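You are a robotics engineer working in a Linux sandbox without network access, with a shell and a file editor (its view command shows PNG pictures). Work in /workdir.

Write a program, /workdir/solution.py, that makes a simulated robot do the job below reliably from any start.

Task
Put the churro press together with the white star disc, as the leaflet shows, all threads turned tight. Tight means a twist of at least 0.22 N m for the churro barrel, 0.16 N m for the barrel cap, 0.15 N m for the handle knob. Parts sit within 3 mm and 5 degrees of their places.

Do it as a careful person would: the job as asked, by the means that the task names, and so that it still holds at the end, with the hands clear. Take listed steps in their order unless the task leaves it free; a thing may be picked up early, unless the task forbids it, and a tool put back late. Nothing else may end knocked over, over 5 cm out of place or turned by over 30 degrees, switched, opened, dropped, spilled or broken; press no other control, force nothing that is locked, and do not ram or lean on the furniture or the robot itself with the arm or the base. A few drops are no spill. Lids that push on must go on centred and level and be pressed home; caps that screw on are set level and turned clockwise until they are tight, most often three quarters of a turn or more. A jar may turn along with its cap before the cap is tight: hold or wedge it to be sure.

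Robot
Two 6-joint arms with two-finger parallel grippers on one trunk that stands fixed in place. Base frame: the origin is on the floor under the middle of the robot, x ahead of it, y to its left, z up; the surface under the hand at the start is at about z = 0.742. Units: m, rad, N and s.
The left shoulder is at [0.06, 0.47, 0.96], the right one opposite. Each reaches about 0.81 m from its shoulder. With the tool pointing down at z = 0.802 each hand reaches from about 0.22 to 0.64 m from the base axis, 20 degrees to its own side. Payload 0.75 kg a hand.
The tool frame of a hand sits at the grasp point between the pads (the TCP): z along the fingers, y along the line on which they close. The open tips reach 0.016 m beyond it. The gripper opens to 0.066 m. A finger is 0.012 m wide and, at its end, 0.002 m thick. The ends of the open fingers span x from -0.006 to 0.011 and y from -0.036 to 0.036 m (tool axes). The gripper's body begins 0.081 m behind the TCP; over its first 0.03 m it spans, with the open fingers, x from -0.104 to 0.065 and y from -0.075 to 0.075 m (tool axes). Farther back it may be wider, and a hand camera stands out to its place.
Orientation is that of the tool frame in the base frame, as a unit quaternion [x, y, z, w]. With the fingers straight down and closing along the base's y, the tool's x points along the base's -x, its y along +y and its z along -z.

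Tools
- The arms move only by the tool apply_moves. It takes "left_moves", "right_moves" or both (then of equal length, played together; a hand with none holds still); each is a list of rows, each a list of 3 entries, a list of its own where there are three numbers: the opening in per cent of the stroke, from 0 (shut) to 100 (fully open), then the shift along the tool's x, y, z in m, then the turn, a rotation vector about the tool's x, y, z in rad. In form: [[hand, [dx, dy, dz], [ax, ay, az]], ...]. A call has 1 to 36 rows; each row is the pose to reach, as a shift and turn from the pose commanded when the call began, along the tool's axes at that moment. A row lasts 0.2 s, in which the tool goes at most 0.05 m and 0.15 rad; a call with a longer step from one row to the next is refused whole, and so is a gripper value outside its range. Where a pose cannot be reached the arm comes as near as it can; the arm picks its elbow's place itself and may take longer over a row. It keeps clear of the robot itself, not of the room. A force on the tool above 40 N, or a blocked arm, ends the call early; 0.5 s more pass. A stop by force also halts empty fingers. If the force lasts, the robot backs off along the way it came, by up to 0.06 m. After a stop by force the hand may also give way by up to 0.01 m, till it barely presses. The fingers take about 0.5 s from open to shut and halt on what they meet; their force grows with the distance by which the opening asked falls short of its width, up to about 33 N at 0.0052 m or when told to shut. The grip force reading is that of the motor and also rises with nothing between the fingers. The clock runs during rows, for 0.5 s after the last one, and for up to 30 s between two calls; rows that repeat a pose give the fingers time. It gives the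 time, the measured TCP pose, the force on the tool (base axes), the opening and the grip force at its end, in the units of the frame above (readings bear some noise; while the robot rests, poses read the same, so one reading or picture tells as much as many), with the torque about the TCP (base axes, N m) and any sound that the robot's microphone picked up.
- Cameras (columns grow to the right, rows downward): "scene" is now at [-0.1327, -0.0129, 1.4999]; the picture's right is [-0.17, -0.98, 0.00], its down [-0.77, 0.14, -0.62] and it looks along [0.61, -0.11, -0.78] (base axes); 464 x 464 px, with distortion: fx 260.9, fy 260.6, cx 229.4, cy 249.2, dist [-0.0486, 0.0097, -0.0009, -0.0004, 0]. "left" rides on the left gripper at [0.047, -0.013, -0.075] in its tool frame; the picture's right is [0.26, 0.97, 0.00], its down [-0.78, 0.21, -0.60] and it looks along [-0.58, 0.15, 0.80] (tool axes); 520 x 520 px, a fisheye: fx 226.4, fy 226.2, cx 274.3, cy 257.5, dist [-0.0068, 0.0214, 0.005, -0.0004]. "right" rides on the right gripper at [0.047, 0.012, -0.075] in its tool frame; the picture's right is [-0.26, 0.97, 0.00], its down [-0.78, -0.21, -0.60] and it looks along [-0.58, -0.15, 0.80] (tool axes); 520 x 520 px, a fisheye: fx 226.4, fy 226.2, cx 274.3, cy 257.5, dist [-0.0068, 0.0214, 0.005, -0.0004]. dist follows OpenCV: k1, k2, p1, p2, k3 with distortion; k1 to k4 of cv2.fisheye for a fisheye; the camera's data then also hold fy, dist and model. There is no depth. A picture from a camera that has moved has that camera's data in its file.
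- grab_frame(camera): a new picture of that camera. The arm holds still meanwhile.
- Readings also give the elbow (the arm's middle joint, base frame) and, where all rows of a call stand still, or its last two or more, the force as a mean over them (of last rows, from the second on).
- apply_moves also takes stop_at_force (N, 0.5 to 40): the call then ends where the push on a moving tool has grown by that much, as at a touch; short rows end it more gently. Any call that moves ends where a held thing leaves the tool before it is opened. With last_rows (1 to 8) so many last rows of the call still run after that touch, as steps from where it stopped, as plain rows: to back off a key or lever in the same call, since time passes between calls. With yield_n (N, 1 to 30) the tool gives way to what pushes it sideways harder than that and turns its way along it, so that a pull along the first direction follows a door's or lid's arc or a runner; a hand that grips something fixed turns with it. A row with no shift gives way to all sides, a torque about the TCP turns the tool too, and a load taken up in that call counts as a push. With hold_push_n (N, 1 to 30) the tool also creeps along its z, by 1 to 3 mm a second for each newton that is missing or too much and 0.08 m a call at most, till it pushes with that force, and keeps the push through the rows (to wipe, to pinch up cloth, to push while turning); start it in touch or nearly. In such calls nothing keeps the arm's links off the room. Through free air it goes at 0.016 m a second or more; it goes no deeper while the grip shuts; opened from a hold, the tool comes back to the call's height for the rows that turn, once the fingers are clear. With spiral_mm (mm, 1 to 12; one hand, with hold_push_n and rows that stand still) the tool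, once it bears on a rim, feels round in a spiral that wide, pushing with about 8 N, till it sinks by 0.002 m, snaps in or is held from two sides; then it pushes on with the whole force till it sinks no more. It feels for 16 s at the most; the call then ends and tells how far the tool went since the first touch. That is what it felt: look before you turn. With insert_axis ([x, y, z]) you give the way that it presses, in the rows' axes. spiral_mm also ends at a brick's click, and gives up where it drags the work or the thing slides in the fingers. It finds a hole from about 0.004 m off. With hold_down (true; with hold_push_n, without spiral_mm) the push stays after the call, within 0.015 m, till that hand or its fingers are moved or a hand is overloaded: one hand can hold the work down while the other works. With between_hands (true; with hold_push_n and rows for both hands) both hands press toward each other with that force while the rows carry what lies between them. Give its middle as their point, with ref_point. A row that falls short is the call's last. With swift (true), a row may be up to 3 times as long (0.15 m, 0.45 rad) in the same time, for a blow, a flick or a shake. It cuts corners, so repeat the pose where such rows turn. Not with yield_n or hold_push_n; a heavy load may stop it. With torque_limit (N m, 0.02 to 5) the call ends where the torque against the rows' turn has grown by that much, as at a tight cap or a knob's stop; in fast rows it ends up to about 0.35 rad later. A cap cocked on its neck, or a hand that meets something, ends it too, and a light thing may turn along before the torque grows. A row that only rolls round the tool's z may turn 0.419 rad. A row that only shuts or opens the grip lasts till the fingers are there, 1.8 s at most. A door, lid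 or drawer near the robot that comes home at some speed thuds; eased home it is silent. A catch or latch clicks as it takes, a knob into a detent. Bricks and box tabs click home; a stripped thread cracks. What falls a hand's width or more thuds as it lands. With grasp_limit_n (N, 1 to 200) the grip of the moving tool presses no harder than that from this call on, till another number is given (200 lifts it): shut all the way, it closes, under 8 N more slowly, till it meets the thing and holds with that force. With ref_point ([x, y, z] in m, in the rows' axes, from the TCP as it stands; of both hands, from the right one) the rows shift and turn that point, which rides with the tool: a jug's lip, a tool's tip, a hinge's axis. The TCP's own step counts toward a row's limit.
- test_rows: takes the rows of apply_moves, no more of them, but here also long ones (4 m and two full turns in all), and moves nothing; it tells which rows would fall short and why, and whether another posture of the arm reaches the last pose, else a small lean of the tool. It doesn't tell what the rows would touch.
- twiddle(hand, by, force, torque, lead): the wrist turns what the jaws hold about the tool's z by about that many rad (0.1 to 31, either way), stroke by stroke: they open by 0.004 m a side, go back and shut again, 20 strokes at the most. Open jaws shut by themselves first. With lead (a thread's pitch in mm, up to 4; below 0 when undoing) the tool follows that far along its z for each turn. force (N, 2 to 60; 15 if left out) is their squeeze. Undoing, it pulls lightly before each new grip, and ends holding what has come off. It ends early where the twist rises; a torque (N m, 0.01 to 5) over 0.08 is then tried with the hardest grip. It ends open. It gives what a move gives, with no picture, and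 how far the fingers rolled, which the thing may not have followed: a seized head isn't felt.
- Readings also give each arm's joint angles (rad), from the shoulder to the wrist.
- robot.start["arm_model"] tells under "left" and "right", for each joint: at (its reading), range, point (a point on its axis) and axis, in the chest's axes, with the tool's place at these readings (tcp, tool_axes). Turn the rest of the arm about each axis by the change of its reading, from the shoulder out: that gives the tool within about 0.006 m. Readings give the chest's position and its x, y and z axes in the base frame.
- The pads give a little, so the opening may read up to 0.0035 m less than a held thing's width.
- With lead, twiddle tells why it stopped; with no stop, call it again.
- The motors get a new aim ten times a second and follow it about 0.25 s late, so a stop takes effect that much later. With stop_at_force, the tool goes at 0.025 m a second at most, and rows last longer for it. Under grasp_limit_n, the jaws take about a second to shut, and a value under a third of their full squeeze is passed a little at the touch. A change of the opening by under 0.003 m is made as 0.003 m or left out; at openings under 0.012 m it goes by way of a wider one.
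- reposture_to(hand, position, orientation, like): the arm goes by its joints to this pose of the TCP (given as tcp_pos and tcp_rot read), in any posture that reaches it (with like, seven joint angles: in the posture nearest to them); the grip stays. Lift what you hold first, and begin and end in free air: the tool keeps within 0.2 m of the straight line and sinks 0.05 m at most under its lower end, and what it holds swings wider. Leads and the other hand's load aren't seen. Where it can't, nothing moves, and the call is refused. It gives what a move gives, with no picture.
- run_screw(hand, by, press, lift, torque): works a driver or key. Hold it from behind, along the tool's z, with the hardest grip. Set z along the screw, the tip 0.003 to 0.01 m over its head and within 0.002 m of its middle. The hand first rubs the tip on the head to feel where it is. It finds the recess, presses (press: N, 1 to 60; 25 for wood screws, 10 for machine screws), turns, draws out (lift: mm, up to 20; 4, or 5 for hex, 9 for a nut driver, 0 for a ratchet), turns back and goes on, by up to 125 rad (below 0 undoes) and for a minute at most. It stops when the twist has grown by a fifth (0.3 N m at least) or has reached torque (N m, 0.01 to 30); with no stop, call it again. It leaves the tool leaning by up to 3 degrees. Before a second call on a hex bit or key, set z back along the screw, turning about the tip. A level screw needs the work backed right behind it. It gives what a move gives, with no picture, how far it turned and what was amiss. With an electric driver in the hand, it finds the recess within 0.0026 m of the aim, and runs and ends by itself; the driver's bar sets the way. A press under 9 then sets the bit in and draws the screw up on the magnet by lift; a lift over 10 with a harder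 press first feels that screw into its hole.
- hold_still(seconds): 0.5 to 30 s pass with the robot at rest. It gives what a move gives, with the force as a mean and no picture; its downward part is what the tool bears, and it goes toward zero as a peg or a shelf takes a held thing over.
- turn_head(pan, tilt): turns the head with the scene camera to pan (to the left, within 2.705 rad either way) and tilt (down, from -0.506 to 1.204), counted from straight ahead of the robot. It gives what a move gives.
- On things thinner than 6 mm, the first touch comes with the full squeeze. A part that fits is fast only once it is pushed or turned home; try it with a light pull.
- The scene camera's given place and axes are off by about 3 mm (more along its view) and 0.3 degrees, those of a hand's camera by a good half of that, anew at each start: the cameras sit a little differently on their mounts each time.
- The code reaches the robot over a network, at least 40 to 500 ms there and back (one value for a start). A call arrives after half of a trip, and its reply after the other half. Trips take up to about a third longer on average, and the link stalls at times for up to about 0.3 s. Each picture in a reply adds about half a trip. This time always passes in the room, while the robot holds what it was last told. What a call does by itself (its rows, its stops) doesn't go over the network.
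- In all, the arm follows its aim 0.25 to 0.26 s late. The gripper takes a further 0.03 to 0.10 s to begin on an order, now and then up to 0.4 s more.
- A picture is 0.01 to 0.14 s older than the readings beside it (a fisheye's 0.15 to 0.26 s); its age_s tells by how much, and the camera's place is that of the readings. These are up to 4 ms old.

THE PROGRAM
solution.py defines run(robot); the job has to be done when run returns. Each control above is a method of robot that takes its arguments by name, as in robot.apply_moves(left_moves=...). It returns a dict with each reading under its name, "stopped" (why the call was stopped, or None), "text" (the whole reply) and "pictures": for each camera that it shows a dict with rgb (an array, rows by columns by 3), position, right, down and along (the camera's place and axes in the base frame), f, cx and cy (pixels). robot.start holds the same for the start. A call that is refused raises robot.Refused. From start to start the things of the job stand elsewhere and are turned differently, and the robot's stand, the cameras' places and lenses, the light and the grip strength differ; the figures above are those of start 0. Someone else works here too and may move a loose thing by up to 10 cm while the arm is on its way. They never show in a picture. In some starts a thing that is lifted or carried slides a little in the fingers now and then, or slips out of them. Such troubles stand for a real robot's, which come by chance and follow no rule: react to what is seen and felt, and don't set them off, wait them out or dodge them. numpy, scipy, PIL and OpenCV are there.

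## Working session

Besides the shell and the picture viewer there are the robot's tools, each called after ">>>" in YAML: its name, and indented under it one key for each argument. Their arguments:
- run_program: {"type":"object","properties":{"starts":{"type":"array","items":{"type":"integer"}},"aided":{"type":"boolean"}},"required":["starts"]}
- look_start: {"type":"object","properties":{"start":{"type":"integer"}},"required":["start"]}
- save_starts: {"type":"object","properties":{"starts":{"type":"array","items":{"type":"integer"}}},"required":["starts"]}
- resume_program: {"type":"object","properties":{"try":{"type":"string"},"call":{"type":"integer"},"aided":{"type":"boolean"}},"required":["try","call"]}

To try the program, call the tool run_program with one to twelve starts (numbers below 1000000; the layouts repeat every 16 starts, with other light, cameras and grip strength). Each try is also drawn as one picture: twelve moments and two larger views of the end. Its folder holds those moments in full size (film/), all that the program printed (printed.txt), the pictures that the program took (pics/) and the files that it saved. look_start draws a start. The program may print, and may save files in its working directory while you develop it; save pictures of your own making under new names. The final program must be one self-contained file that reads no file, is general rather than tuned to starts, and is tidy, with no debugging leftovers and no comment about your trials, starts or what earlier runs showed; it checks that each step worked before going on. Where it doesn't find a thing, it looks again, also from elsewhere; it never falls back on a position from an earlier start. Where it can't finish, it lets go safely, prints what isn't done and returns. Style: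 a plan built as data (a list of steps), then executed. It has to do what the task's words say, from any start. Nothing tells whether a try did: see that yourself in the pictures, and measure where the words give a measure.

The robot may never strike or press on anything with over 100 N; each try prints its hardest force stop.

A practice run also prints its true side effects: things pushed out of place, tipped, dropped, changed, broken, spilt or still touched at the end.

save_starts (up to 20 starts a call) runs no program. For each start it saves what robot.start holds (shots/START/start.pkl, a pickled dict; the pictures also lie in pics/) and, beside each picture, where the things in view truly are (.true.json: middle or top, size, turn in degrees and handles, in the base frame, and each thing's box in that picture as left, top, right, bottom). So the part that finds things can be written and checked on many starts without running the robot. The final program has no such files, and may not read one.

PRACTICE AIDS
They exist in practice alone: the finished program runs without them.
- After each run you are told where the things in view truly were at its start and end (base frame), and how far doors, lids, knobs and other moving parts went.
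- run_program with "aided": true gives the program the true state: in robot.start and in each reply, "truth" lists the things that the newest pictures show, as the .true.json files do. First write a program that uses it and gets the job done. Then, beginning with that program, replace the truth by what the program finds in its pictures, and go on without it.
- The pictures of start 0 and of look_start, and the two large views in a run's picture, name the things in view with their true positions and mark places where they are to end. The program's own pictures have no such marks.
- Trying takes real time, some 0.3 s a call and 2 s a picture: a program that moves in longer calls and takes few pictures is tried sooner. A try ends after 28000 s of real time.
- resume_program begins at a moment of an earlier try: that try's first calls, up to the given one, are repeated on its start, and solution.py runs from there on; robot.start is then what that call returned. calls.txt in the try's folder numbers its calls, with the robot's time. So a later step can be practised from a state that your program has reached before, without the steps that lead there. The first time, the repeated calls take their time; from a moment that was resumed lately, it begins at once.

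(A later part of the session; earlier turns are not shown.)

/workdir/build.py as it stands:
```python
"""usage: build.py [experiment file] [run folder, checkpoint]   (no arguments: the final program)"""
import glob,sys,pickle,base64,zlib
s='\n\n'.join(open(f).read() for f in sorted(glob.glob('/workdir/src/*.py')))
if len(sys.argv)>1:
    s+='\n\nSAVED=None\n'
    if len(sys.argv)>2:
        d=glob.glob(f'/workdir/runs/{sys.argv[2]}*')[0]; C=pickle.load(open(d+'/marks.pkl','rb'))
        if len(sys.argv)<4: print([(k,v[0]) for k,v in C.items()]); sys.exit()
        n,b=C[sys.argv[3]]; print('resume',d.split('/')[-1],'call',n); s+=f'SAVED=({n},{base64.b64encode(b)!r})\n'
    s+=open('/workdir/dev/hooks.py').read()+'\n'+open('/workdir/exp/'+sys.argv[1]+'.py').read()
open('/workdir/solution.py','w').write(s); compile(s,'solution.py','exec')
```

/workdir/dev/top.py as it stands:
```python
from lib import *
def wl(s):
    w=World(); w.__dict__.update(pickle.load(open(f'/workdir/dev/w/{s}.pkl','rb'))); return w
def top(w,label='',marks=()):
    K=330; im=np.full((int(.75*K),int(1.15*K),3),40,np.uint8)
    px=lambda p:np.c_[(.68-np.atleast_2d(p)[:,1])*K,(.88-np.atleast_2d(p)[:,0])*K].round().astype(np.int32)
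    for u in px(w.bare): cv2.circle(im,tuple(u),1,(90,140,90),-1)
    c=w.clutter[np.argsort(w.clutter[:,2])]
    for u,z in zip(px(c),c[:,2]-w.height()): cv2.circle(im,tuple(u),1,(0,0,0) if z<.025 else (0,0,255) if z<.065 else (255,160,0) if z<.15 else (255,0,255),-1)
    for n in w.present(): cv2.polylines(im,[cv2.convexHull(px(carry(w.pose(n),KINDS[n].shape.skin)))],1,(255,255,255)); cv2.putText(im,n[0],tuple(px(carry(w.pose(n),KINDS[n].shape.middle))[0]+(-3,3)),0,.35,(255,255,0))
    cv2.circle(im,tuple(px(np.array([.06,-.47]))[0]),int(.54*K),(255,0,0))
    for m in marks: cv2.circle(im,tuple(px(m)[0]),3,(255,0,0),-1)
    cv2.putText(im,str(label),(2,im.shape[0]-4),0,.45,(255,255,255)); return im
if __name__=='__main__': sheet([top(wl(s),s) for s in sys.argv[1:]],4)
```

```bash
cd /workdir; cat src/c_vision.py
```

```text
# ---------------------------------------------------------------- seeing

TABLE_HEIGHT = 0.742
TABLE_COLOUR = np.array([120.0, 155.0, 125.0])
SEEN = 0.42  # the share of an outline that has to lie on edges
CELL = 4 * MM
GRID = np.stack(np.meshgrid(np.arange(0.14, 0.95, CELL), np.arange(-0.6, 0.7, CELL), indexing="ij"), -1)
MOUNTS = {"left": nudged(np.eye(4), [0.04714, -0.01387, -0.07633, -0.54384, -0.41833, 1.26447]),
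          "right": nudged(np.eye(4), [0.04647, 0.01221, -0.07487, -0.44804, -0.58298, 1.76])}
PADS = np.array([0, 0, 10 * MM])  # where a held part is pinched, in the tool frame
# A finger's outline as its camera sees it (tool axes, y counted from the pad). The first three edges are exact.
FINGER = MM * np.array([(-25.9, 6.87, -51.26), (-1.65, -0.03, 15.88), (8.3, 0.4, 17.27), (17.4, 22.15, -30.07),
                        (31, 27, -42), (34, 28, -56), (30, 28, -74), (-38, 7, -74)])


def plane(height):
    return np.dstack([GRID, np.full(GRID.shape[:2], height)])


def sample(image, pixels, smooth=cv2.INTER_LINEAR):
    """The image's values at an array of pixels, 0 outside it."""
    if not pixels.size:
        return np.zeros(pixels.shape[:-1] + image.shape[2:], image.dtype)
    spots = pixels.astype(np.float32).reshape(len(pixels), -1, 2)
    return cv2.remap(image, spots, None, smooth).reshape(pixels.shape[:-1] + image.shape[2:])


class Picture:
    """One frame of a camera, with the place it was taken from and a map for each colour."""

    def __init__(self, camera, shot, eye, readings):
        self.camera, self.shot, self.eye, self.readings = camera, shot, eye, readings
        self.clear = np.ones(shot["rgb"].shape[:2], np.float32)
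        self.rgb = self.maps = None

    def project(self, points, eye=None):
        x, y, z = np.moveaxis(carry(inverse(self.eye if eye is None else eye), points), -1, 0)
        k = self.shot["dist"]
        if self.shot["model"] == "fisheye":
            off = np.hypot(x, y) + 1e-12
            angle = np.arctan2(off, z)
            scale = angle * np.polyval([*k[3::-1], 1], angle ** 2) / off
            u, v = x * scale, y * scale
        else:
            x, y = np.clip([x, y] / np.maximum(z, 1e-3), -3, 3)
            square = x * x + y * y
            scale = np.polyval([k[4], k[1], k[0], 1], square)
            u = x * scale + 2 * k[2] * x * y + k[3] * (square + 2 * x * x)
            v = y * scale + 2 * k[3] * x * y + k[2] * (square + 2 * y * y)
        return np.stack([self.shot["cx"] + self.shot["f"] * u, self.shot["cy"] + self.shot["fy"] * v], -1)

    def mask_hand(self, tool, opening):
        """Marks what the camera's own hand and the rim of its lens hide."""
        clear = np.zeros(self.clear.shape, np.uint8)
        cv2.circle(clear, (round(self.shot["cx"]), round(self.shot["cy"])), round(1.14 * self.shot["f"]), 1, -1)
        rail = MM * np.array([(22, -200, -70), (22, 200, -70), (22, 200, -120), (22, -200, -120)])
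        for corners in [(FINGER + (0, opening / 2, 0)) * (1, way, 1) for way in (1, -1)] + [rail]:
            line = np.linspace(corners, np.roll(corners, -1, 0), 30, axis=1).reshape(-1, 3)
            cv2.fillPoly(clear, [self.project(carry(tool, line)).round().astype(np.int32)], 0)
        self.clear = cv2.erode(clear, np.ones((7, 7), np.uint8), borderValue=0).astype(np.float32)

    def shows(self, points):
        return sample(self.clear, self.project(points)) > 0.99

    def develop(self, table_colour):
        """Balances the colours on the table's green and sorts them."""
        self.rgb = (self.shot["rgb"] * (TABLE_COLOUR / table_colour)).astype(np.float32)
        smooth = cv2.GaussianBlur(self.rgb, (0, 0), 0.6) + 4
        red, green, blue = np.moveaxis(smooth, -1, 0)
        total = red + green + blue
        warm, sallow, light = (red - green) / total, (green - blue) / total, total / TABLE_COLOUR.sum()
        grey = ramp(warm, -0.065, -0.02) * ramp(warm + sallow, 0.17, 0.1) * ramp(warm + sallow, -0.12, -0.06)
        table = ramp(warm, -0.025, -0.06) * ramp(sallow, -0.03, 0.01)
        near = [cv2.dilate(image, np.ones((5, 5), np.uint8)) for image in (table, ramp(warm, 0.03, 0.06))]
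        grey *= ramp(warm, 0.045, 0.025) * (1 - near[0] * near[1])  # not where a warm colour blurs into the green
        maps = {"red": ramp(warm - 1.5 * abs(sallow), 0.02, 0.14),
                "blue": ramp(warm + sallow, 0, -0.15),
                "yellow": ramp(sallow - 0.5 * warm, 0.11, 0.19),
                "white": grey * ramp(light, 0.55, 0.85),
                "steel": grey,
                "dark": np.max([ramp(light, 0.75, 0.45) * ramp(abs(warm - 0.003), 0.09, 0.045),
                                ramp(light, 0.5, 0.38) * ramp(abs(red - green), 40, 25),
                                grey * ramp(light, 1.2, 0.95)], axis=0),
                "wood": ramp(warm, 0, 0.06) * ramp(sallow, 0.03, 0.07) * ramp(sallow, 0.28, 0.2),
                "green": table,
                "other": 1 - table,
                "glare": ramp(light, 1.15, 1.45) * (1 - table)}
        self.maps = {colour: image.astype(np.float32) for colour, image in maps.items()}

    def tint(self, paints, pixels):
        """How much each row of pixels has the colour given for that row."""
        values = np.zeros(pixels.shape[:-1])
        for paint in set(paints):
            values[paints == paint] = sample(self.maps[COLOURS[paint]], pixels[paints == paint])
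        return values

    def outward(self, points, runs, sides):
        """The pixels of edge points and the edges' outward normals in the picture."""
        pixels = self.project(points)
        normals = unit(self.project(points + 1e-4 * runs) - pixels)[:, ::-1] * (1, -1)
        way = np.sign(((self.project(points + 1e-4 * sides) - pixels) * normals).sum(1))
        return pixels, normals * way[:, None]

    def edges(self, pixels, normals, paints, plain, spans):
        """How far along each normal the best edge lies, and whether there is one within its span.

        An edge has to lead out of the given colour, unless it is marked plain: then any step will do."""
        steps = np.arange(-np.ceil(spans.max()) - 3, np.ceil(spans.max()) + 3.1, 0.5)
        lines = pixels[:, None] + steps[:, None] * normals[:, None]
        beside = (normals[:, ::-1] * (1, -1))[:, None]
        colours = sum(sample(self.rgb, lines + k * beside, cv2.INTER_CUBIC) for k in (-1, 0, 1)) / 3
        sharp = 2 * norm(ndimage.gaussian_filter1d(colours, 1.2, axis=1, order=1))
        tint = self.tint(paints, lines)
        glossy = np.maximum(tint, 0.65 * sample(self.maps["glare"], lines))
        leaves = np.where(plain[:, None], 1, np.maximum(*(np.roll(t, 4, 1) - np.roll(t, -4, 1) for t in (tint, glossy))))
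        mirrors = (paints == COLOURS.index("steel")) & (spans < 4)
        leaves[mirrors] = 0.45 + 0.3 * leaves[mirrors]
        peaks = (sharp >= np.roll(sharp, 1, 1)) & (sharp > np.roll(sharp, -1, 1)) & (sharp > 5)
        within = (abs(steps) <= spans[:, None]) & (sample(self.clear, lines) > 0.99)
        merit = (peaks & within) * ramp(leaves, 0.3, 0.7) * np.minimum(sharp, 40)
        merit *= np.exp(-0.7 * (steps / spans[:, None]) ** 2)
        rows, best = np.arange(len(pixels)), merit.argmax(1)
        before, peak, after = (sharp[rows, np.clip(best + k, 0, len(steps) - 1)] for k in (-1, 0, 1))
        between = np.clip(0.5 * (before - after) / np.minimum(before - 2 * peak + after, -1e-6), -1, 1)
        return steps[best] + 0.5 * between, merit[rows, best] > 0


@dataclass
class Outline:
    """The edge points of one thing that a picture should show."""
    points: np.ndarray
    pixels: np.ndarray
    normals: np.ndarray
    paints: np.ndarray
    plain: np.ndarray           # which of them have their own colour behind them
    motion: np.ndarray = None   # how their pixels move with the filter's state
    blur: np.ndarray = None     # how many pixels from its edge each may lie


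class World:
    """A Kalman filter over the errors of the arms and cameras, the table's height and the poses of the parts.

    Each part's pose is kept relative to what bears it: the table, a hand or another part."""

    PLAY = np.array([0.6 * MM] * 3 + [0.25 * DEG] * 3)

    def __init__(self):
        doubts = {"table": [12 * MM], "scene": [4 * MM] * 3 + [0.35 * DEG] * 3}
        for side in SIDES:
            doubts[side, "offset"] = [0.025, 0.025, 0.03, 0.05, 0.045, 0.045]
            doubts[side, "sag"] = [0, 0.002, 0.002, 0, 0.004, 0]
            doubts[side, "play"] = self.PLAY
            doubts[side, "mount"] = [2 * MM] * 3 + [0.15 * DEG] * 3
        doubts.update({name: np.zeros(6) for name in KINDS})
        ends = np.cumsum([len(doubt) for doubt in doubts.values()])
        self.at = {key: np.arange(end - len(doubts[key]), end) for key, end in zip(doubts, ends)}
        self.state = np.zeros(ends[-1])
        self.doubt = np.diag(np.concatenate(list(doubts.values())) ** 2)
        self.bearer, self.placed = {}, {}
        self.readings, self.joints, self.opening = {}, {}, {}
        self.table_colour = {}
        self.bare = GRID[50:115:3, 110:230:3].reshape(-1, 2)
        self.clutter = np.zeros((0, 3))
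        self.missing, self.fallen = set(), set()

    # ---- what is believed

    def height(self):
        return self.pose("table")[2, 3]

    def bend(self, side, q, state=None):
        """By how much the joints truly stand beyond their readings."""
        state = self.state if state is None else state
        return state[self.at[side, "offset"]] + state[self.at[side, "sag"]] * (burden(q) - (0, 7, 3, 0, 0, 0))

    def tool(self, side, q, state=None):
        state = self.state if state is None else state
        return nudged(links(side, q + self.bend(side, q, state))[2], state[self.at[side, "play"]])

    def postures(self, side, tool):
        """The joint readings at which the tool truly has a pose."""
        found = postures(side, nudged(tool, -self.state[self.at[side, "play"]]))
        return [q - self.bend(side, q - self.bend(side, q)) for q in found]

    def pose(self, name, state=None):
        state = self.state if state is None else state
        if name == "table":
            return shift(z=TABLE_HEIGHT + state[self.at[name][0]])
        if name in SIDES:
            return self.tool(name, self.joints[name], state)
        return self.pose(self.bearer[name], state) @ nudged(self.placed[name], state[self.at[name]])

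    def relative(self, name, frame):
        return inverse(self.pose(frame)) @ self.pose(name)

    def entries(self, name):
        """The entries of the state on which a pose depends."""
        if name in SIDES:
            return [i for key in ("offset", "sag", "play") for i in self.at[name, key]]
        return list(self.at[name]) + (self.entries(self.bearer[name]) if name in KINDS else [])

    def root(self, name):
        return self.root(self.bearer[name]) if name in KINDS else name

    def borne(self, name):
        """All that rests on a thing, however indirectly."""
        return [each for part, bearer in self.bearer.items() if bearer == name for each in [part] + self.borne(part)]

    def put(self, name, bearer, pose):
        """Takes a part to be at that pose of the base frame, borne by that thing."""
        self.bearer[name], self.placed[name] = bearer, inverse(self.pose(bearer)) @ pose
        self.state[self.at[name]] = self.doubt[self.at[name]] = self.doubt[:, self.at[name]] = 0
        self.missing.discard(name)

    def loosen(self, name, shifts, turns, pivot=None):
        """Allows that a part has moved by about so much along and about its bearer's axes."""
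        lever = np.eye(6)
        if pivot is not None:
            lever[:3, 3:] = np.cross(self.placed[name][:3, 3] - pivot, np.eye(3))
        self.doubt[np.ix_(self.at[name], self.at[name])] += lever @ np.diag(np.r_[shifts, turns] ** 2) @ lever.T

    def let_slide(self, name, by):
        """Allows that a part has slid on the table."""
        spins = KINDS[name].symmetry or abs(self.pose(name)[2, 2]) < 0.9
        self.loosen(name, (by, by, 0), (0, 0, min(by / 0.06, 0.2) if spins else 0))

    def unsettle(self, name, by):
        """Allows that a part has moved by about so much, in the ways that its bearer leaves free."""
        if self.bearer[name] == "table":
            self.let_slide(name, by)
            if by > 5 * MM and name in self.fallen:  # it may lie across an edge
                self.loosen(name, (0, 0, 4 * MM), (0.15, 0.15, 0))
        elif self.bearer[name] in SIDES:
            self.loosen(name, (by, by / 10, by), np.minimum(np.array([5, 25, 5]) * by, (0.03, 0.2, 0.03)), PADS)
        else:
            self.loosen(name, (by / 4, by / 4, by), (6 * by, 6 * by, 30 * by * bool(KINDS[name].symmetry)))

    def lay(self, name, pose, within):
        self.put(name, "table", pose)
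        self.loosen(name, (0, 0, 0.15 * MM), (0.1 * DEG, 0.1 * DEG, 0))
        self.let_slide(name, within)

    def ground(self, spots, margin=0.0):
        """The height of the table, or of the board, at some spots."""
        if "board" not in self.bearer:
            return self.height()
        board = self.pose("board")
        beyond = (abs((spots[..., :2] - board[:2, 3]) @ board[:2, :2]) - BOARD_HALF).max(-1)
        return self.height() + BOARD_HEIGHT * (beyond < margin)

    def lose(self, name):
        """Forgets where a part is."""
        self.bearer[name] = "table"
        self.missing.add(name)

    def present(self):
        gone = self.missing.union(*map(self.borne, self.missing))
        return [name for name in self.bearer if name not in gone]

    def middle(self, name):
        return carry(self.pose(name), KINDS[name].shape.middle)

    # ---- what a camera should see

    def eye(self, camera, shot, state):
        if camera in SIDES:
            return self.pose(camera, state) @ nudged(MOUNTS[camera], state[self.at[camera, "mount"]])
        given = shift(*shot["position"])
        given[:3, :3] = Rotation.from_matrix(np.c_[shot["right"], shot["down"], shot["along"]]).as_matrix()
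        return given @ nudged(np.eye(4), state[self.at["scene"]])

    def picture(self, camera, shot):
        picture = Picture(camera, shot, self.eye(camera, shot, self.state), self.readings)
        self.mask(picture)
        bare = np.c_[self.bare, np.full(len(self.bare), self.height())]
        bare = bare[picture.shows(bare)]
        bare = bare[spread(picture.project(bare), 8)]
        hidden = self.strike(picture.eye[:3, 3], bare, {name: self.pose(name) for name in self.present()})[0] < 1.1
        colours = sample(cv2.blur(shot["rgb"], (3, 3)), picture.project(bare[~hidden])).astype(float) + 1
        green = (colours[:, 1] ** 2 > 1.25 * colours[:, 0] * colours[:, 2]) & (colours[:, 1] > 40)
        if green.sum() > 20:
            self.table_colour[camera] = np.median(colours[green], axis=0)
        picture.develop(self.table_colour.get(camera, TABLE_COLOUR))
        return picture

    def mask(self, picture):
        """Marks where the robot hides the view."""
        if picture.camera in SIDES:
            picture.mask_hand(self.pose(picture.camera), self.opening[picture.camera])
        for side in set(SIDES) - {picture.camera}:
            centres, radii = self.balls(side, self.joints[side], self.opening[side])
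            sight = unit(centres - picture.eye[:3, 3])
            first = unit(np.cross(sight, (0.3, 0.5, 0.8)))
            angle = np.arange(12)[:, None, None] * np.pi / 6
            rims = centres + 1.15 * radii[:, None] * (np.cos(angle) * first + np.sin(angle) * np.cross(sight, first))
            for rim in picture.project(rims).swapaxes(0, 1)[sight @ picture.eye[:3, 2] > 0.2]:
                cv2.fillConvexPoly(picture.clear, rim.round().astype(np.int32), 0)

    def balls(self, side, q, opening):
        """The centres and radii of balls that fill an arm, the fingers first."""
        elbow, wrist, tool = links(side, q + self.bend(side, q))
        hand = hand_balls(side, opening)
        forearm = wrist[:3, 3] + np.linspace(0.1, 1, 10)[:, None] * (elbow[:3, 3] - wrist[:3, 3])
        centres = carry(nudged(tool, self.state[self.at[side, "play"]]), hand[:, :3])
        return np.vstack([centres, forearm]), np.r_[hand[:, 3], np.full(10, 38 * MM)]

    def strike(self, eye, points, poses):
        """How far along the rays through the points the first of the parts is met, and its paint."""
        depth, paint = np.full(len(points), np.inf), np.full(len(points), -1)
        for name, pose in poses.items():
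            hit, colour = KINDS[name].shape.strike(pose, eye, points)
            depth, paint = np.minimum(depth, hit), np.where(hit < depth, colour, paint)
        return depth, paint

    def outline(self, picture, name, poses):
        eye = picture.eye[:3, 3]
        points, runs, sides, paints, creases = KINDS[name].shape.contour(poses[name], eye)
        pixels, normals = picture.outward(points, runs, sides)
        keep = spread(np.c_[pixels, 2 * normals, 3 * creases], 2.5 if picture.camera in SIDES else 1.5)
        keep = keep[picture.shows(points[keep])]
        depth, behind = self.strike(eye, points[keep] + 0.15 * MM * sides[keep], poses)
        pale = [COLOURS.index("white"), COLOURS.index("steel")]
        plain = creases[keep] | (behind == paints[keep]) | (np.isin(behind, pale) & np.isin(paints[keep], pale))
        seen = depth > 0.997
        keep = keep[seen]
        return Outline(points[keep], pixels[keep], normals[keep], paints[keep], plain[seen])

    def finger_outline(self, picture, tool):
        edges = [(corners[k] + part * (corners[k + 1] - corners[k]), unit(corners[k + 1] - corners[k]), side)
                 for corners in ((FINGER + (0, self.opening[picture.camera] / 2, 0)) * (1, way, 1) for way in (1, -1))
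                 for k, side, parts in ((0, (-1, 0, 0), np.linspace(0, 0.96, 30)),
                                        (1, (0, 0, 1), np.linspace(0.25, 0.75, 8)),
                                        (2, (1, 0, 0.3), np.linspace(0.1, 1, 30))) for part in parts]
        points, runs, sides = np.array(edges, float).swapaxes(0, 1) @ tool[:3, :3].T
        points = points + tool[:3, 3]
        return Outline(points, *picture.outward(points, runs, sides),
                       np.full(len(edges), COLOURS.index("other")), np.zeros(len(edges), bool))

    # ---- learning from a picture

    def tracer(self, picture, names):
        """A function that gives, for any state, the named outlines (a side stands for its fingers)."""
        camera = picture.camera
        entries = self.entries(camera) + list(self.at[camera, "mount"]) if camera in SIDES else self.at["scene"]
        eye_slope = slope(lambda x: self.eye(camera, picture.shot, x), self.state, entries)
        slopes = {name: slope(lambda x: self.pose(name, x), self.state, self.entries(name)) for name in names}

        def trace(state):
            picture.eye = self.eye(camera, picture.shot, state)
            poses = {name: self.pose(name, state) for name in self.present()}
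            for name in names:
                pose = self.pose(name, state)
                line = self.finger_outline(picture, pose) if name in SIDES else self.outline(picture, name, poses)
                if len(line.points) >= 10:
                    steep = np.dstack([picture.project(line.points + 1e-5 * axis) - line.pixels for axis in np.eye(3)]) / 1e-5
                    own, eye = (np.dstack([steep, np.cross((line.points - frame[:3, 3])[:, None], steep)])
                                for frame in (pose, picture.eye))
                    line.motion = own @ slopes[name] - eye @ eye_slope
                    line.blur = np.hypot(1, KINDS.get(name, Kind).rough * norm(steep).mean(1))
                    yield name, line

        return trace

    def guess(self, picture, names):
        """Draws states from the belief and gives the one that best puts the parts on their colours."""
        trace, state, random = self.tracer(picture, names), self.state, np.random.default_rng(0)
        sizes, axes = np.linalg.eigh(self.doubt)
        for width in (1.3, 0.6, 0.3, 0.15):
            draws = (random.normal(size=(800, len(state))) * width * np.sqrt(abs(sizes))) @ axes.T
            draws[0], merits = 0, np.zeros(len(draws))
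            for _, line in trace(state):
                some = random.permutation(np.flatnonzero(~line.plain))[:40]
                pixels, normals = line.pixels[some, None] + draws @ line.motion[some].swapaxes(1, 2), line.normals[some, None]
                merits += (picture.tint(line.paints[some], pixels - 2 * normals)
                           - 0.7 * picture.tint(line.paints[some], pixels + (2 + 3 * width) * normals)).sum(0)
            state = state + draws[merits.argmax()]
        return state

    def fit(self, picture, names, start=None):
        """Fits the named outlines to the edges. Gives the state, its doubt, and the share of each that lies on edges."""
        trace, state = self.tracer(picture, names), self.state if start is None else start
        for narrowing in (1, 0.8, 0.55, 0.35, 0.2, 0.1, 0, 0) if start is None else (0.3, 0.3, 0.2, 0.1, 0, 0):
            information, pull, support = np.zeros_like(self.doubt), np.zeros_like(state), {}
            for name, line in trace(state):
                rows, blur = (line.motion * line.normals[:, :, None]).sum(1), line.blur
                spans = 1.9 * blur + narrowing * np.minimum(2.5 * np.sqrt(abs(((rows @ self.doubt) * rows).sum(1))), 26)
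                offs, found = picture.edges(line.pixels, line.normals, line.paints, line.plain, spans)
                found &= ~line.plain | (spans < 4 * blur)
                weights = found / ((spans / 5) ** 2 + offs ** 2) / (1 + found.sum() / 25)
                weights /= 1 if picture.camera in SIDES else 6
                swell = weights @ rows / (weights.sum() + 16 / blur.mean() ** 2)  # blur may widen a whole outline
                weighted = (rows - swell) * weights[:, None]
                information += weighted.T @ rows
                pull += weighted.T @ (offs + rows @ (state - self.state))
                flanks = line.pixels[:, None] + np.array([[-2.5], [2.5]]) * (blur[:, None] * line.normals)[:, None]
                counts = np.where(line.plain | (picture.tint(line.paints, flanks).min(1) > 0.6), 0.3, 1)
                support[name] = float((found & (abs(offs) < blur)) @ counts / counts.sum())
            doubt = np.linalg.solve(np.eye(len(state)) + self.doubt @ information, self.doubt)
            state = self.state + doubt @ pull
        return state, (doubt + doubt.T) / 2, support

    def accept(self, picture, state, doubt):
        self.state, self.doubt = state, doubt
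        picture.eye = self.eye(picture.camera, picture.shot, state)

    def learn_mount(self, picture):
        """Finds how a hand's camera sits from where its fingers appear."""
        picture.clear[:] = 1
        state, doubt, support = self.fit(picture, [picture.camera])
        good = support[picture.camera] > SEEN
        self.accept(picture, *((state, doubt) if good else (self.state, self.doubt)))
        self.mask(picture)

    def slips(self, name):
        """States in which a held part has slid in the fingers or swung about them, or in which a fitted one leans."""
        if self.bearer[name] in SIDES:
            down, lever = -self.pose(self.bearer[name])[2, :3], self.placed[name][:3, 3] - PADS
            cases = [(sunk, 0) for sunk in range(-12, 45, 4)] + list(itertools.product((0, -9), range(-45, 46, 10)))
            twists = [np.r_[carry(turn("y", swung * DEG), lever) - lever + sunk * MM * down, 0, swung * DEG, 0]
                      for sunk, swung in cases]
        else:
            twists = [np.r_[0, 0, 0, *leans, 0] for leans in itertools.product(DEG * np.arange(-3, 4), repeat=2)]
        return [self.state + twist @ np.eye(len(self.state))[self.at[name]] for twist in twists]

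    def seek(self, picture, names, unsure, by):
        """Fits a picture as if some parts had moved by about so much. Gives the likeliest state and its support."""
        trial = copy.copy(self)
        trial.doubt = self.doubt.copy()
        for name in unsure:
            trial.unsettle(name, by)
        if by > 5 * MM and self.bearer[unsure[0]] != "table":
            fits = [trial.fit(picture, unsure, start) for start in trial.slips(unsure[0])]
        else:
            fits = [trial.fit(picture, names, start) for start in (None, trial.guess(picture, names))]
        state, _, support = max(fits, key=lambda fit: sum(fit[2].values())
                                - 4 * norm((fit[0] - self.state)[self.at[unsure[0]][:3]]))
        return state, support

    def learn(self, picture, names=None, sought=()):
        """Updates the belief from a picture, leaving out parts that are not as believed. Gives their support.

        Loose parts may have moved a little, and those sought a good deal."""
        names = [name for name in self.present() if names is None or name in names]
        for name in names:
            self.unsettle(name, (0.6 if self.bearer[name] in SIDES else 0.15) * MM)
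        state, doubt, support = self.fit(picture, names)
        loose = [name for name in names if self.bearer[name] not in KINDS]
        rounds = [(5 * MM, 0.7, dict.fromkeys([*loose, *sought]))]
        rounds += [(15 * MM, 0.6, [name]) for name in sought if name in (*loose, "plunger")]
        for by, least, movable in rounds:
            unsure = [name for name in movable if support.get(name, 1) < least]
            start, freer = self.seek(picture, names, unsure, by) if unsure else (None, {})
            moved = [name for name in unsure if freer.get(name, 0) > max(support[name] + 0.15, 0.55)]
            for name in moved:
                self.unsettle(name, by)
            if moved:
                state, doubt, support = self.fit(picture, names, start)
        if min(support.values(), default=1) < SEEN:
            state, doubt, _ = self.fit(picture, [name for name in support if support[name] >= SEEN], state)
        self.accept(picture, state, doubt)
        return support

    def read(self, reply):
        """Takes the readings. The farther an arm has moved, the more of what was seen of its play is forgotten."""
        self.readings = {key: value for key, value in reply.items() if key.startswith(SIDES)}
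        for side in SIDES:
            q, at = np.delete(reply[side + "_joint angles"], 2), self.at[side, "play"]
            reach = slope(lambda x: links(side, x)[2], q, range(6))[:3]
            q += np.linalg.pinv(reach, 0.05) @ (reply[side + "_tcp_pos"] - links(side, q)[2][:3, 3])  # read more finely
            kept = np.exp(-np.sqrt(max(abs(q - self.joints.get(side, q)).sum() - 0.002, 0)) / 2)
            self.joints[side], self.opening[side] = q, reply[side + "_opening"]
            self.state[at] *= kept
            self.doubt[at] *= kept
            self.doubt[:, at] *= kept
            self.doubt[at, at] += (1 - kept ** 2) * self.PLAY ** 2


def hand_balls(side, opening):
    """Rows (x, y, z, radius) of balls that fill a hand, in its tool frame."""
    finger = FINGER_BALLS + (0, opening / 2, 0, 0)
    return np.vstack([finger, finger * (1, -1, 1, 1), BODY_BALLS * (1, -1 if side == "left" else 1, 1, 1)])


FINGER_BALLS = MM * np.array(
    [(x, 1.5, 14.5, 2) for x in (-3, 2, 7)] + [(x, 3, 9, 3.5) for x in (-3, 2, 7)]
    + [(x, 5.5, 1, 5.5) for x in (-3, 6)] + [(x, 9, -9, 8) for x in (-5, 7)]
    + [(x, 13, -22, 11) for x in (-8, 8)] + [(x, 16, -38, 12) for x in (-14, 0, 15)]
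    + [(x, 17, -57, 14) for x in (-18, 0, 18)])
BODY_BALLS = MM * np.array(
    [(x, y, -85, 20) for x in (-23, 7) for y in (-62, -37, -12, 12, 37, 62)] + [(34, 12, -86, 13), (53, 12, -82, 16)]
    + [(x, y, z, 17) for x, z in ((-103, -110), (-80, -120), (-55, -123)) for y in (-10, 10)]
    + [(-5, 0, -120, 38), (0, 0, -150, 42), (0, 0, -180, 38), (0, 0, -203, 36)])
```

```bash
cd /workdir; cat src/cs_search.py; cat dev/reh.py
```

```text
# ---------------------------------------------------------------- searching

LIKELY = 0.2  # the merit from which a part counts as found
LANDMARKS = ("board", "ribbon disc", "foot", "cap", "handle")  # plain enough for the head's camera alone
FLAT = ("ring", "star disc")
SEARCH_ORDER = LANDMARKS + FLAT + ("plunger", "barrel", "knob")


class Survey:
    """What several pictures of the table show together."""

    def __init__(self, world, pictures):
        self.world, self.pictures = world, pictures

    def votes(self, colour, points):
        """For each point, in how many pictures it has that colour, and how many show it."""
        pixels = [picture.project(points) for picture in self.pictures]
        return (sum(sample(picture.maps[colour] * picture.clear, at) for picture, at in zip(self.pictures, pixels)),
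                sum(sample(picture.clear, at) for picture, at in zip(self.pictures, pixels)))

    def floor(self, name, spots):
        """The height at which a part would lie at some spots."""
        world = self.world
        if name == "board" or "board" not in world.bearer:
            return world.height()
        pedestals = carry(world.pose("board"), PEDESTALS)
        raised = norm(spots[..., None, :] - pedestals[:, :2]).min(-1) < 30 * MM
        return np.where(raised, pedestals[0, 2], world.ground(spots))

    def guesses(self, name, tilt):
        """The poses in which a part, lying at that lean, would best cover a patch of its colour."""
        kind = KINDS[name]
        rest = kind.resting(tilt)
        skin = carry(rest, kind.shape.skin)
        level = skin[norm(skin[:, :2]) > 0.8 * norm(skin[:, :2]).max(), 2].mean()
        coloured, shown = self.votes(kind.colour, plane(self.floor(name, GRID) + level))
        share = coloured / (shown + 0.3)
        if kind.colour == "dark":
            blobs, _ = ndimage.label(share > 0.7)
            share[ndimage.binary_dilation((blobs > 0) & (np.bincount(blobs.ravel())[blobs] > 90), iterations=3)] = 0
        angles, half, scores = np.arange(0, kind.period(tilt) or 0.1, 10 * DEG), int(kind.shape.reach / CELL) + 6, []
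        for angle in angles:
            patch = np.zeros((2 * half + 1, 2 * half + 1), bool)
            patch[tuple(half + np.round(carry(turn("z", angle), skin)[:, :2] / CELL).astype(int).T)] = True
            patch = ndimage.binary_fill_holes(ndimage.binary_closing(patch))
            halo = ndimage.binary_dilation(patch, iterations=3) & ~patch
            scores.append(cv2.filter2D(share, -1, patch / patch.sum() - halo / halo.sum()))
        best, poses = np.max(scores, axis=0), []
        least = max(0.4 * best.max(), 0.1)
        while best.max() > least and len(poses) < 5:
            cell = np.unravel_index(best.argmax(), best.shape)
            spot, angle = GRID[cell], angles[np.argmax([score[cell] for score in scores])]
            poses.append(shift(*spot, self.floor(name, spot)) @ turn("z", angle) @ rest)
            best[norm(GRID - spot) < 40 * MM] = 0
        return poses + [spun(kind, pose, np.pi) for pose in poses if kind.period(tilt) > np.pi]

    def views(self, name, pose):
        """The nearest pictures that would show a part at a pose."""
        body = carry(pose, KINDS[name].shape.hull)
        return sorted((picture for picture in self.pictures if picture.shows(body).mean() > 0.5),
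                      key=lambda picture: norm(picture.eye[:3, 3] - body.mean(0)))[:5]

    def merits(self, name, pose, slides):
        """How well the pictures show a part at a pose, for each of some slides from it."""
        world, kind = self.world, KINDS[name]
        poses = {other: world.pose(other) for other in world.present()}
        poses.update({name: pose}, **{other: pose @ world.relative(other, name) for other in world.borne(name)})
        body, views = carry(pose, kind.shape.hull), self.views(name, pose)
        on_board = carry(pose, kind.shape.points)[:, 2].min() > world.height() + 5 * MM
        sums, count = np.zeros((4, len(slides))), 0
        for picture in views:
            line = world.outline(picture, name, poses)
            points, normals = line.points[~line.plain], line.normals[~line.plain]
            pixels, colour = picture.project(points + slides[:, None]), picture.maps[kind.colour]
            inner, outer, around = (pixels + margin * normals for margin in (-1.8, 1.3, 4))
            edge = sample(colour, inner) - sample(colour, outer)
            if kind.colour == "steel":  # it mirrors its surroundings, and unlike paper it is shaded
                edge = 0.4 * edge + 0.7 * ramp(norm(sample(picture.rgb, inner) - sample(picture.rgb, outer)), 8, 50)
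                shades = sample(picture.rgb, picture.project(0.75 * body + 0.25 * body.mean(0) + slides[:, None])).sum(-1)
                edge *= ramp(np.divide(*np.quantile(shades + 1, (0.9, 0.3), axis=1)), 0.9, 1.25)[:, None]
            sums += [edge.sum(1), sample(colour, around).sum(1),
                     sample(picture.maps["green"] + on_board * picture.maps["wood"], around).sum(1),
                     sample(colour, picture.project(body + slides[:, None])).mean(1) * len(points)]
            count += len(points)
        edged, spilt, apart, filled = sums / max(count, 20)
        edged *= 1 if len(views) >= min(len(self.pictures), 2) else 0.5
        return edged * ramp(spilt, 0.6, 0.1) * ramp(apart, 0.1, 0.45) * ramp(filled, 0.15, 0.45)

    def refine(self, name, pose):
        """Moves a guess to where it fits best. Gives its merit and pose."""
        kind = KINDS[name]
        for step in (3.5 * MM, 1.5 * MM, 0.7 * MM):
            slides = step * np.array([(x, y, 0) for x in range(-4, 5) for y in range(-4, 5)])
            turns = np.array([-1, 0, 1]) * 1.5 * step / kind.shape.reach if kind.period(lean(pose)) else [0]
            tried = [(self.merits(name, spun(kind, pose, angle), slides), angle) for angle in turns]
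            merits, angle = max(tried, key=lambda each: each[0].max())
            pose = shift(*slides[merits.argmax()]) @ spun(kind, pose, angle)
            if merits.max() < 0.7 * LIKELY:
                break
        return merits.max(), pose

    def taken(self, name, pose):
        """Whether another part is already where this one would be."""
        world, middle = self.world, carry(pose, KINDS[name].shape.middle)[:2]
        for other in set(world.present()) - {name, "board", *world.borne(name)}:
            rim = cv2.convexHull(carry(world.pose(other), KINDS[other].shape.hull)[:, :2].astype(np.float32))
            if name != "board" and cv2.pointPolygonTest(rim, tuple(middle), True) > -5 * MM:
                return True
        return False

    def support(self, name, pose):
        """The share of a part's outline that lies on edges, once it is fitted from that pose."""
        trial, shares = copy.deepcopy(self.world), []
        trial.lay(name, pose, 2 * MM)
        for picture in self.views(name, pose):
            trial.read(picture.readings)
            trial.state, trial.doubt, support = trial.fit(copy.copy(picture), [name])
            shares += support.values()
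        return np.mean(shares or 0)

    def find(self, names, rests=slice(None)):
        """Looks all over the table for these parts."""
        for name in names:
            kind = KINDS[name]
            found = [(*self.refine(name, pose), tilt) for tilt in kind.rests[rests]
                     for pose in self.guesses(name, tilt) if not self.taken(name, pose)]
            found = [(merit * self.support(name, pose) ** 2 * (1.35 if tilt == kind.rests[0] else 1), pose)
                     for merit, pose, tilt in found if merit > LIKELY and not self.taken(name, pose)]
            merit, pose = max(found, key=lambda each: each[0], default=(0, None))
            if merit > (2.5 if kind.colour == "dark" or name in self.world.present() else 1) * LIKELY:
                self.world.lay(name, pose, (3 if len(self.pictures) > 1 else 10) * MM)

    def study(self):
        """Learns from all pictures in turn. Gives how well they support each part that they should show."""
        now, shares = self.world.readings, {}
        for picture in self.pictures:
            self.world.read(picture.readings)
            for name, share in self.world.learn(picture).items():
                shares.setdefault(name, []).append(share)
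        self.world.read(now)
        return {name: np.quantile(each, 0.6) for name, each in shares.items()}

    def revise(self):
        """Drops the parts that are not where they were believed to be, and looks for all that are lacking."""
        world = self.world
        self.study()
        shares = self.study()
        for name in shares:
            if shares[name] < 0.55 and world.bearer[name] == "table":
                world.lose(name)
        known = [name for name in world.present() if shares.get(name, 1) > SEEN or world.bearer[name] in SIDES]
        self.find([name for name in SEARCH_ORDER if name not in known])
        self.study()
        if "barrel" in world.present() and "barrel" not in known and world.bearer["barrel"] == "table":
            self.orient("barrel")
        for name in world.missing.intersection(FLAT):
            self.look_in_foot(name)
        self.chart()
        world.doubt *= 2.5 if len(known) <= len(LANDMARKS) else 1  # each picture has been counted three times

    def look_in_foot(self, name):
        """Takes a flat part to have fallen into the foot if its colour shows there."""
        pose = self.world.pose("foot") @ shift(z=28 * MM)
        coloured, shown = self.votes(KINDS[name].colour, carry(pose, KINDS[name].shape.skin))
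        if coloured.sum() > 0.12 * shown.sum():
            self.world.put(name, "foot", pose)

    def orient(self, name):
        """Turns the barrel end for end if the pictures show the band of its flange near the other end."""
        world, pose = self.world, self.world.pose(name)
        other = pose @ shift(z=KINDS[name].shape.height) @ turn("x", np.pi)
        angle, height = np.meshgrid(np.arange(0, 6.28, 0.15), np.linspace(*FLANGE, 7), indexing="ij")
        outward = np.dstack([np.cos(angle), np.sin(angle), 0 * angle])

        def banding(way):
            points, total = carry(way, 26.5 * MM * outward + height[..., None] * UP), 0
            for picture in self.pictures:
                sight = picture.eye[:3, 3] - points
                facing = (unit(sight) * (outward @ way[:3, :3].T)).sum(-1) > 0.5
                rows = (facing & picture.shows(points)).all(1)
                total += norm(np.diff(sample(picture.rgb, picture.project(points[rows])), 2, axis=1)).sum()
            return total

        if banding(other) > banding(pose):
            world.lay(name, spun(KINDS[name], pose, np.pi) if abs(pose[2, 2]) < 0.5 else other, 2 * MM)

    def chart(self):
        """Finds where the table is bare, and how tall the things may be that are no parts of the job."""
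        world = self.world
        green, shown = self.votes("green", plane(world.height()))
        labels, _ = ndimage.label(ndimage.binary_opening(green > 0.5 * shown + 0.1, iterations=2))
        table = covered(GRID[labels == 1 + np.bincount(labels.ravel(), minlength=2)[1:].argmax()])
        bare = ndimage.binary_opening(table & (green > 0.9), iterations=2)
        parts = np.zeros(bare.shape, bool)
        for name in world.present():
            if world.root(name) == "table":
                parts |= covered(carry(world.pose(name), KINDS[name].shape.skin)[:, :2])
        parts = ndimage.binary_dilation(parts, iterations=3)
        world.bare = GRID[bare | (parts & table)]
        spots = GRID[ndimage.binary_opening(table & ~bare & ~parts, iterations=2)]
        layers = [np.zeros((0, 3))]
        for height in world.height() + np.arange(0, 0.3, 0.01):
            layers.append(np.c_[spots, np.full(len(spots), height)])
            spots = spots[self.votes("green", layers[-1])[0] < 0.9]
        world.clutter = thinned(np.vstack(layers), 8 * MM)


def spun(kind, pose, angle):
    """A part's pose, turned about the upright through its middle."""
    middle = carry(pose, kind.shape.middle)
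    return shift(*middle) @ turn("z", angle) @ shift(*-middle) @ pose


def covered(spots):
    """The cells of the grid within the hull of some spots."""
    cells = np.round((spots - GRID[0, 0]) / CELL).astype(np.int32)[:, ::-1]
    return cv2.fillConvexPoly(np.zeros(GRID.shape[:2], np.uint8), cv2.convexHull(cells), 1) > 0
"""kinematic rehearsal of the plan: reh.py w16 t3 ..."""
import lib
from lib import *
from top import wl,top
OUT=[]
lib.log=lambda *a:OUT.append('roll%.1f'%(a[2]-a[1])) if a[0]=='roll' and a[2]-a[1]<5 else None
lib.tr=lib.F=lambda *a:''
def play(a,aims,**o):
    a.aim=np.clip(aims[-1],JOINT_LOW,JOINT_HIGH); a.world.joints[a.side]=a.aim+a.rest_lag(a.aim); a.world.opening[a.side]=a.gape or a.wid
Arm.play=play; Arm.rest=lambda a:setattr(a,'aim',a.q-a.rest_lag(a.q)); Arm.wid=.007
def follow(a,path,free=True): a.play([path[-1]-a.rest_lag(path[-1])])
Arm.follow=follow
class R(Job):
    def __init__(s,w):
        s.world=w; s.fitted=set(); s.sides=itertools.cycle([0]); s.steadied=None; s.wound={}; s.place=WORKPLACE; s.robot=type('r',(),{'start':{}}); s.arms={x:Arm(s.robot,w,x) for x in SIDES}
        for x in SIDES: w.joints[x]=PARKED.copy()
    def look(s,c,*a,**k): return {n:1 for n in KINDS}
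    def clasps(s,a,n): a.wid=s.world.opening[a.side]=KINDS[n].width; return True
    def pick(s,n,h,*a): OUT.append(f'{n[:4]}:{h.side[0]}{h.tilt/DEG:.0f}'); Job.pick(s,n,h,*a)
    def set_down(s,n,p): OUT[-1]+='>'; Job.set_down(s,n,p)
    def sink(s,n,p): s.holder(n).glide(s.tool_for(n,p)); return 0
    def stroke(s,n,last): s.arms['right'].roll_to(last); return True
    def check_seated(s,*a): pass
    def square_up(s,n): s.arms['right'].wid=.007; Job.square_up(s,n)
def reh(k):
    OUT.clear(); t0=time.time()
    if k[0]=='w': w=wl(k[1:])
    elif k[0]=='r':
        rng=np.random.default_rng(int(k[1:])); w=wl(rng.choice(sorted(os.listdir('w')))[:-4]); N=['barrel','foot','plunger','handle','cap','knob']; C=np.array([w.middle(n)[:2] for n in N])
        for n in N: w.lose(n)
        for n,c in zip(N,rng.permutation(C)):
            while 1:
                p=shift(*(c+rng.normal(size=2)*.03),w.height())@turn('z',rng.uniform(0,6.28))@KINDS[n].resting(KINDS[n].rests[0]); P=carry(p,KINDS[n].shape.hull)[:,:2]; m=P.mean(0)
                if .27<m[0]<.63 and cKDTree(np.vstack([w.clutter]+[carry(w.pose(o),KINDS[o].shape.skin) for o in w.present()])[:,:2]).query(P)[0].min()>.03 and cKDTree(w.bare).query(P)[0].max()<.004: break
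                if rng.random()<.02: c=C[rng.integers(6)]+rng.normal(size=2)*.05
            w.lay(n,p,.001)
    else:
        w=tworld(int(k[1:]))
    s=R(w); im=top(w,k)
    try:
        for f,n in PLAN:
            getattr(s,f)(n)
            if f=='site': OUT.append('|%.2f,%.2f|'%tuple(w.pose('foot')[:2,3])); im=top(w,k)
        for x in SIDES: s.park(x)
    except Setback as e: OUT.append(f'FAIL {f} {n}: {e}')
    print(k,*OUT,round(time.time()-t0),flush=True); return im[40:,130:]
if __name__=='__main__':
    from multiprocessing import Pool
    sheet(Pool(2).map(reh,sys.argv[1:] or ['w'+f[:-4] for f in sorted(os.listdir('w'))],1),5)
```

```bash
cd /workdir/dev; (time timeout 560 python reh.py w34 w42) 2>&1 | tail -20 & (time timeout 560 python reh.py r2 r22) 2>&1 | tail -20; wait
```

```text
r22 plun:r-15> foot:r0> |0.36,-0.12| star:l-30 ring:l30 barr:l60> barr:r0 roll0.5 plun:r-15 cap:l0> cap:r0 hand:l-45> hand:r0 knob:r0 57
r2 foot:r0> |0.33,-0.08| star:l-15 ring:l-15 barr:r60> barr:r0 roll0.5 plun:l-30 cap:r0 hand:r0> hand:r0 knob:r-30> knob:r0 62

real	1m3.115s
user	1m1.296s
sys	0m0.461s
w34 plun:r-30> barr:r-60> cap:l-30> knob:l-45> foot:l-15> |0.34,-0.07| star:l-15 ring:l-15 barr:r0 roll0.5 plun:r-15 cap:r-15> cap:r0 hand:r-15> hand:r0 knob:r0 60
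w42 foot:r0> |0.33,-0.07| star:l-15 ring:l-15 barr:r-75> barr:r0 roll0.5 plun:r0 cap:r0 hand:l-45> hand:r0 knob:r0 69

real	1m10.139s
user	1m10.333s
sys	0m0.328s
```

```bash
cd /workdir; X='boar|ribb' W=170 ./lg 037_start42 | grep -v ' see ' | tail -40; python build.py all 037_start42; echo; X='boar|ribb' W=170 ./lg 037_start35 | grep -v ' see ' | tail -32;  python build.py all 037_start35; ls exp
```

```text
2 RECOVER
4 SURVEY
28 = boar[11 -4 -8] ribb[11 -4 -3] foot[10 -7 -3] cap[8 -6 -3] hand[11 -5 -4] ring[11 -4 -3] star[11 -4 -3] plun[10 -6 -4] barr[12 -9 -3] knob[8 -7 -4]
28 MARK 0
28 STEP 0 site foot t 82.5 real 156
28 PICK foot r 0.0 0.026000000000000002
36 = 0.0561 foot [0.561, -0.246, 0.8] yaw 153.0 tilt 0
36 SET_DOWN foot [ 0.33 -0.07 0.74]
43 MARK 1
43 STEP 1 drop_in star disc t None real 213
44 PICK star disc l -0.26 0.002
53 = 0.048 star disc [0.434, 0.138, 0.803] yaw 100.0 tilt 0
55 LINE_UP star disc foot
61 = [-0.35 0.14 0.31 -0.42 0.19 -0.12] star disc [0.324, -0.067, 0.789] yaw 85.0 tilt 1 foot [0.324, -0.068, 0.765] yaw -177.0 tilt 0
63 CHECK_SEATED left star disc
64 = [-0.09 -0.51 -0.48] star disc [0.324, -0.067, 0.768] yaw 85.0 tilt 0 foot [0.324, -0.068, 0.765] yaw -177.0 tilt 0
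64 MARK 2
64 STEP 2 drop_in ring t None real 268
65 PICK ring l -0.26 0.002
82 = 0.0067 ring [0.349, 0.122, 0.803] yaw 99.0 tilt 1
83 > apply_moves stopped in row 12 (left hand): the held thing left the tool; the commanded pose is now the measured one
84 PRINT drop_in ring: the left arm fell short: stopped in row 12 (left hand): the held thing left the tool; the commanded pose is now the measured one
84 RECOVER
89 SURVEY
135 PRINT drop_in ring: not to be found: ring
135 RECOVER
137 SURVEY
181 PRINT drop_in ring: not to be found: ring
183 PRINT done 2 calls 183
184 END foot [0.324, -0.068, 0.765] yaw -177.0 tilt 0
184 END star disc [0.324, -0.067, 0.768] yaw 85.0 tilt 0
184 END ring [0.326, -0.062, 0.783] yaw 81.0 tilt 22
184 END barrel [0.714, -0.244, 0.774] yaw 104.0 tilt 92
184 END plunger [0.462, -0.14, 0.834] yaw 71.0 tilt 0
184 END cap [0.315, -0.271, 0.757] yaw -176.0 tilt 0
184 END handle [0.549, -0.006, 0.755] yaw 174.0 tilt 0
184 END knob [0.441, -0.264, 0.757] yaw 123.0 tilt 0
184 cpu 150.480519405
[('0', 28), ('1', 43), ('2', 64)]

425 twist 0.34 -0.04 0.0563 cap [0.328, -0.085, 0.893] yaw -140.0 tilt 0 barrel [0.328, -0.085, 0.831] yaw 167.0 tilt 0
426 twist 0.4 -0.06 0.0563 cap [0.328, -0.085, 0.893] yaw -140.0 tilt 0 barrel [0.328, -0.085, 0.831] yaw 167.0 tilt 0
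429 depth [ 0.06 0.18 111.4 ] 112.8 cap [0.328, -0.085, 0.893] yaw -140.0 tilt 0 barrel [0.328, -0.085, 0.831] yaw 167.0 tilt 0
433 CHECK_SEATED right cap
434 = [ 0.05 0.15 -1.4 ] cap [0.328, -0.085, 0.893] yaw -140.0 tilt 0 barrel [0.328, -0.085, 0.831] yaw 167.0 tilt 0
434 MARK 9
434 STEP 9 square_up plunger t None real 1586
439 square 0.0097 -126.64437228681473 plunger [0.329, -0.085, 0.858] yaw -1.0 tilt 1
444 square 0.0068 -130.39566632878046 plunger [0.329, -0.085, 0.858] yaw 51.0 tilt 0
446 MARK 10
446 STEP 10 put_on handle t 955.0 real 1618
447 PICK handle r -0.78 0.007
464 = 0.0209 handle [0.585, 0.037, 0.785] yaw 63.0 tilt 1
464 SET_DOWN handle [ 0.49 -0.16 0.74]
465 > apply_moves stopped in row 6 (right hand): the held thing left the tool; the commanded pose is now the measured one
466 PRINT put_on handle: the right arm fell short: stopped in row 6 (right hand): the held thing left the tool; the commanded pose is now the measured one
466 RECOVER
470 SURVEY
515 PRINT put_on handle: not to be found: handle
515 RECOVER
517 SURVEY
561 PRINT put_on handle: not to be found: handle
563 PRINT done 10 calls 563
564 END foot [0.329, -0.084, 0.761] yaw -124.0 tilt 0
564 END star disc [0.33, -0.082, 0.764] yaw 43.0 tilt 0
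564 END ring [0.331, -0.082, 0.769] yaw 43.0 tilt 0
564 END barrel [0.329, -0.084, 0.831] yaw -143.0 tilt 0
564 END plunger [0.329, -0.085, 0.858] yaw 51.0 tilt 0
564 END cap [0.329, -0.084, 0.893] yaw -90.0 tilt 0
564 END handle [0.557, 0.008, 0.754] yaw 65.0 tilt 90
564 END knob [0.413, -0.059, 0.753] yaw -117.0 tilt 0
564 cpu 198.957115782
[('0', 28), ('1', 43), ('2', 66), ('3', 100), ('4', 198), ('5', 236), ('6', 280), ('7', 348), ('8', 391), ('9', 434), ('10', 446)]
a.py
all.py
b.py
c.py
cc.py
fine.py
p.py
s.py
```

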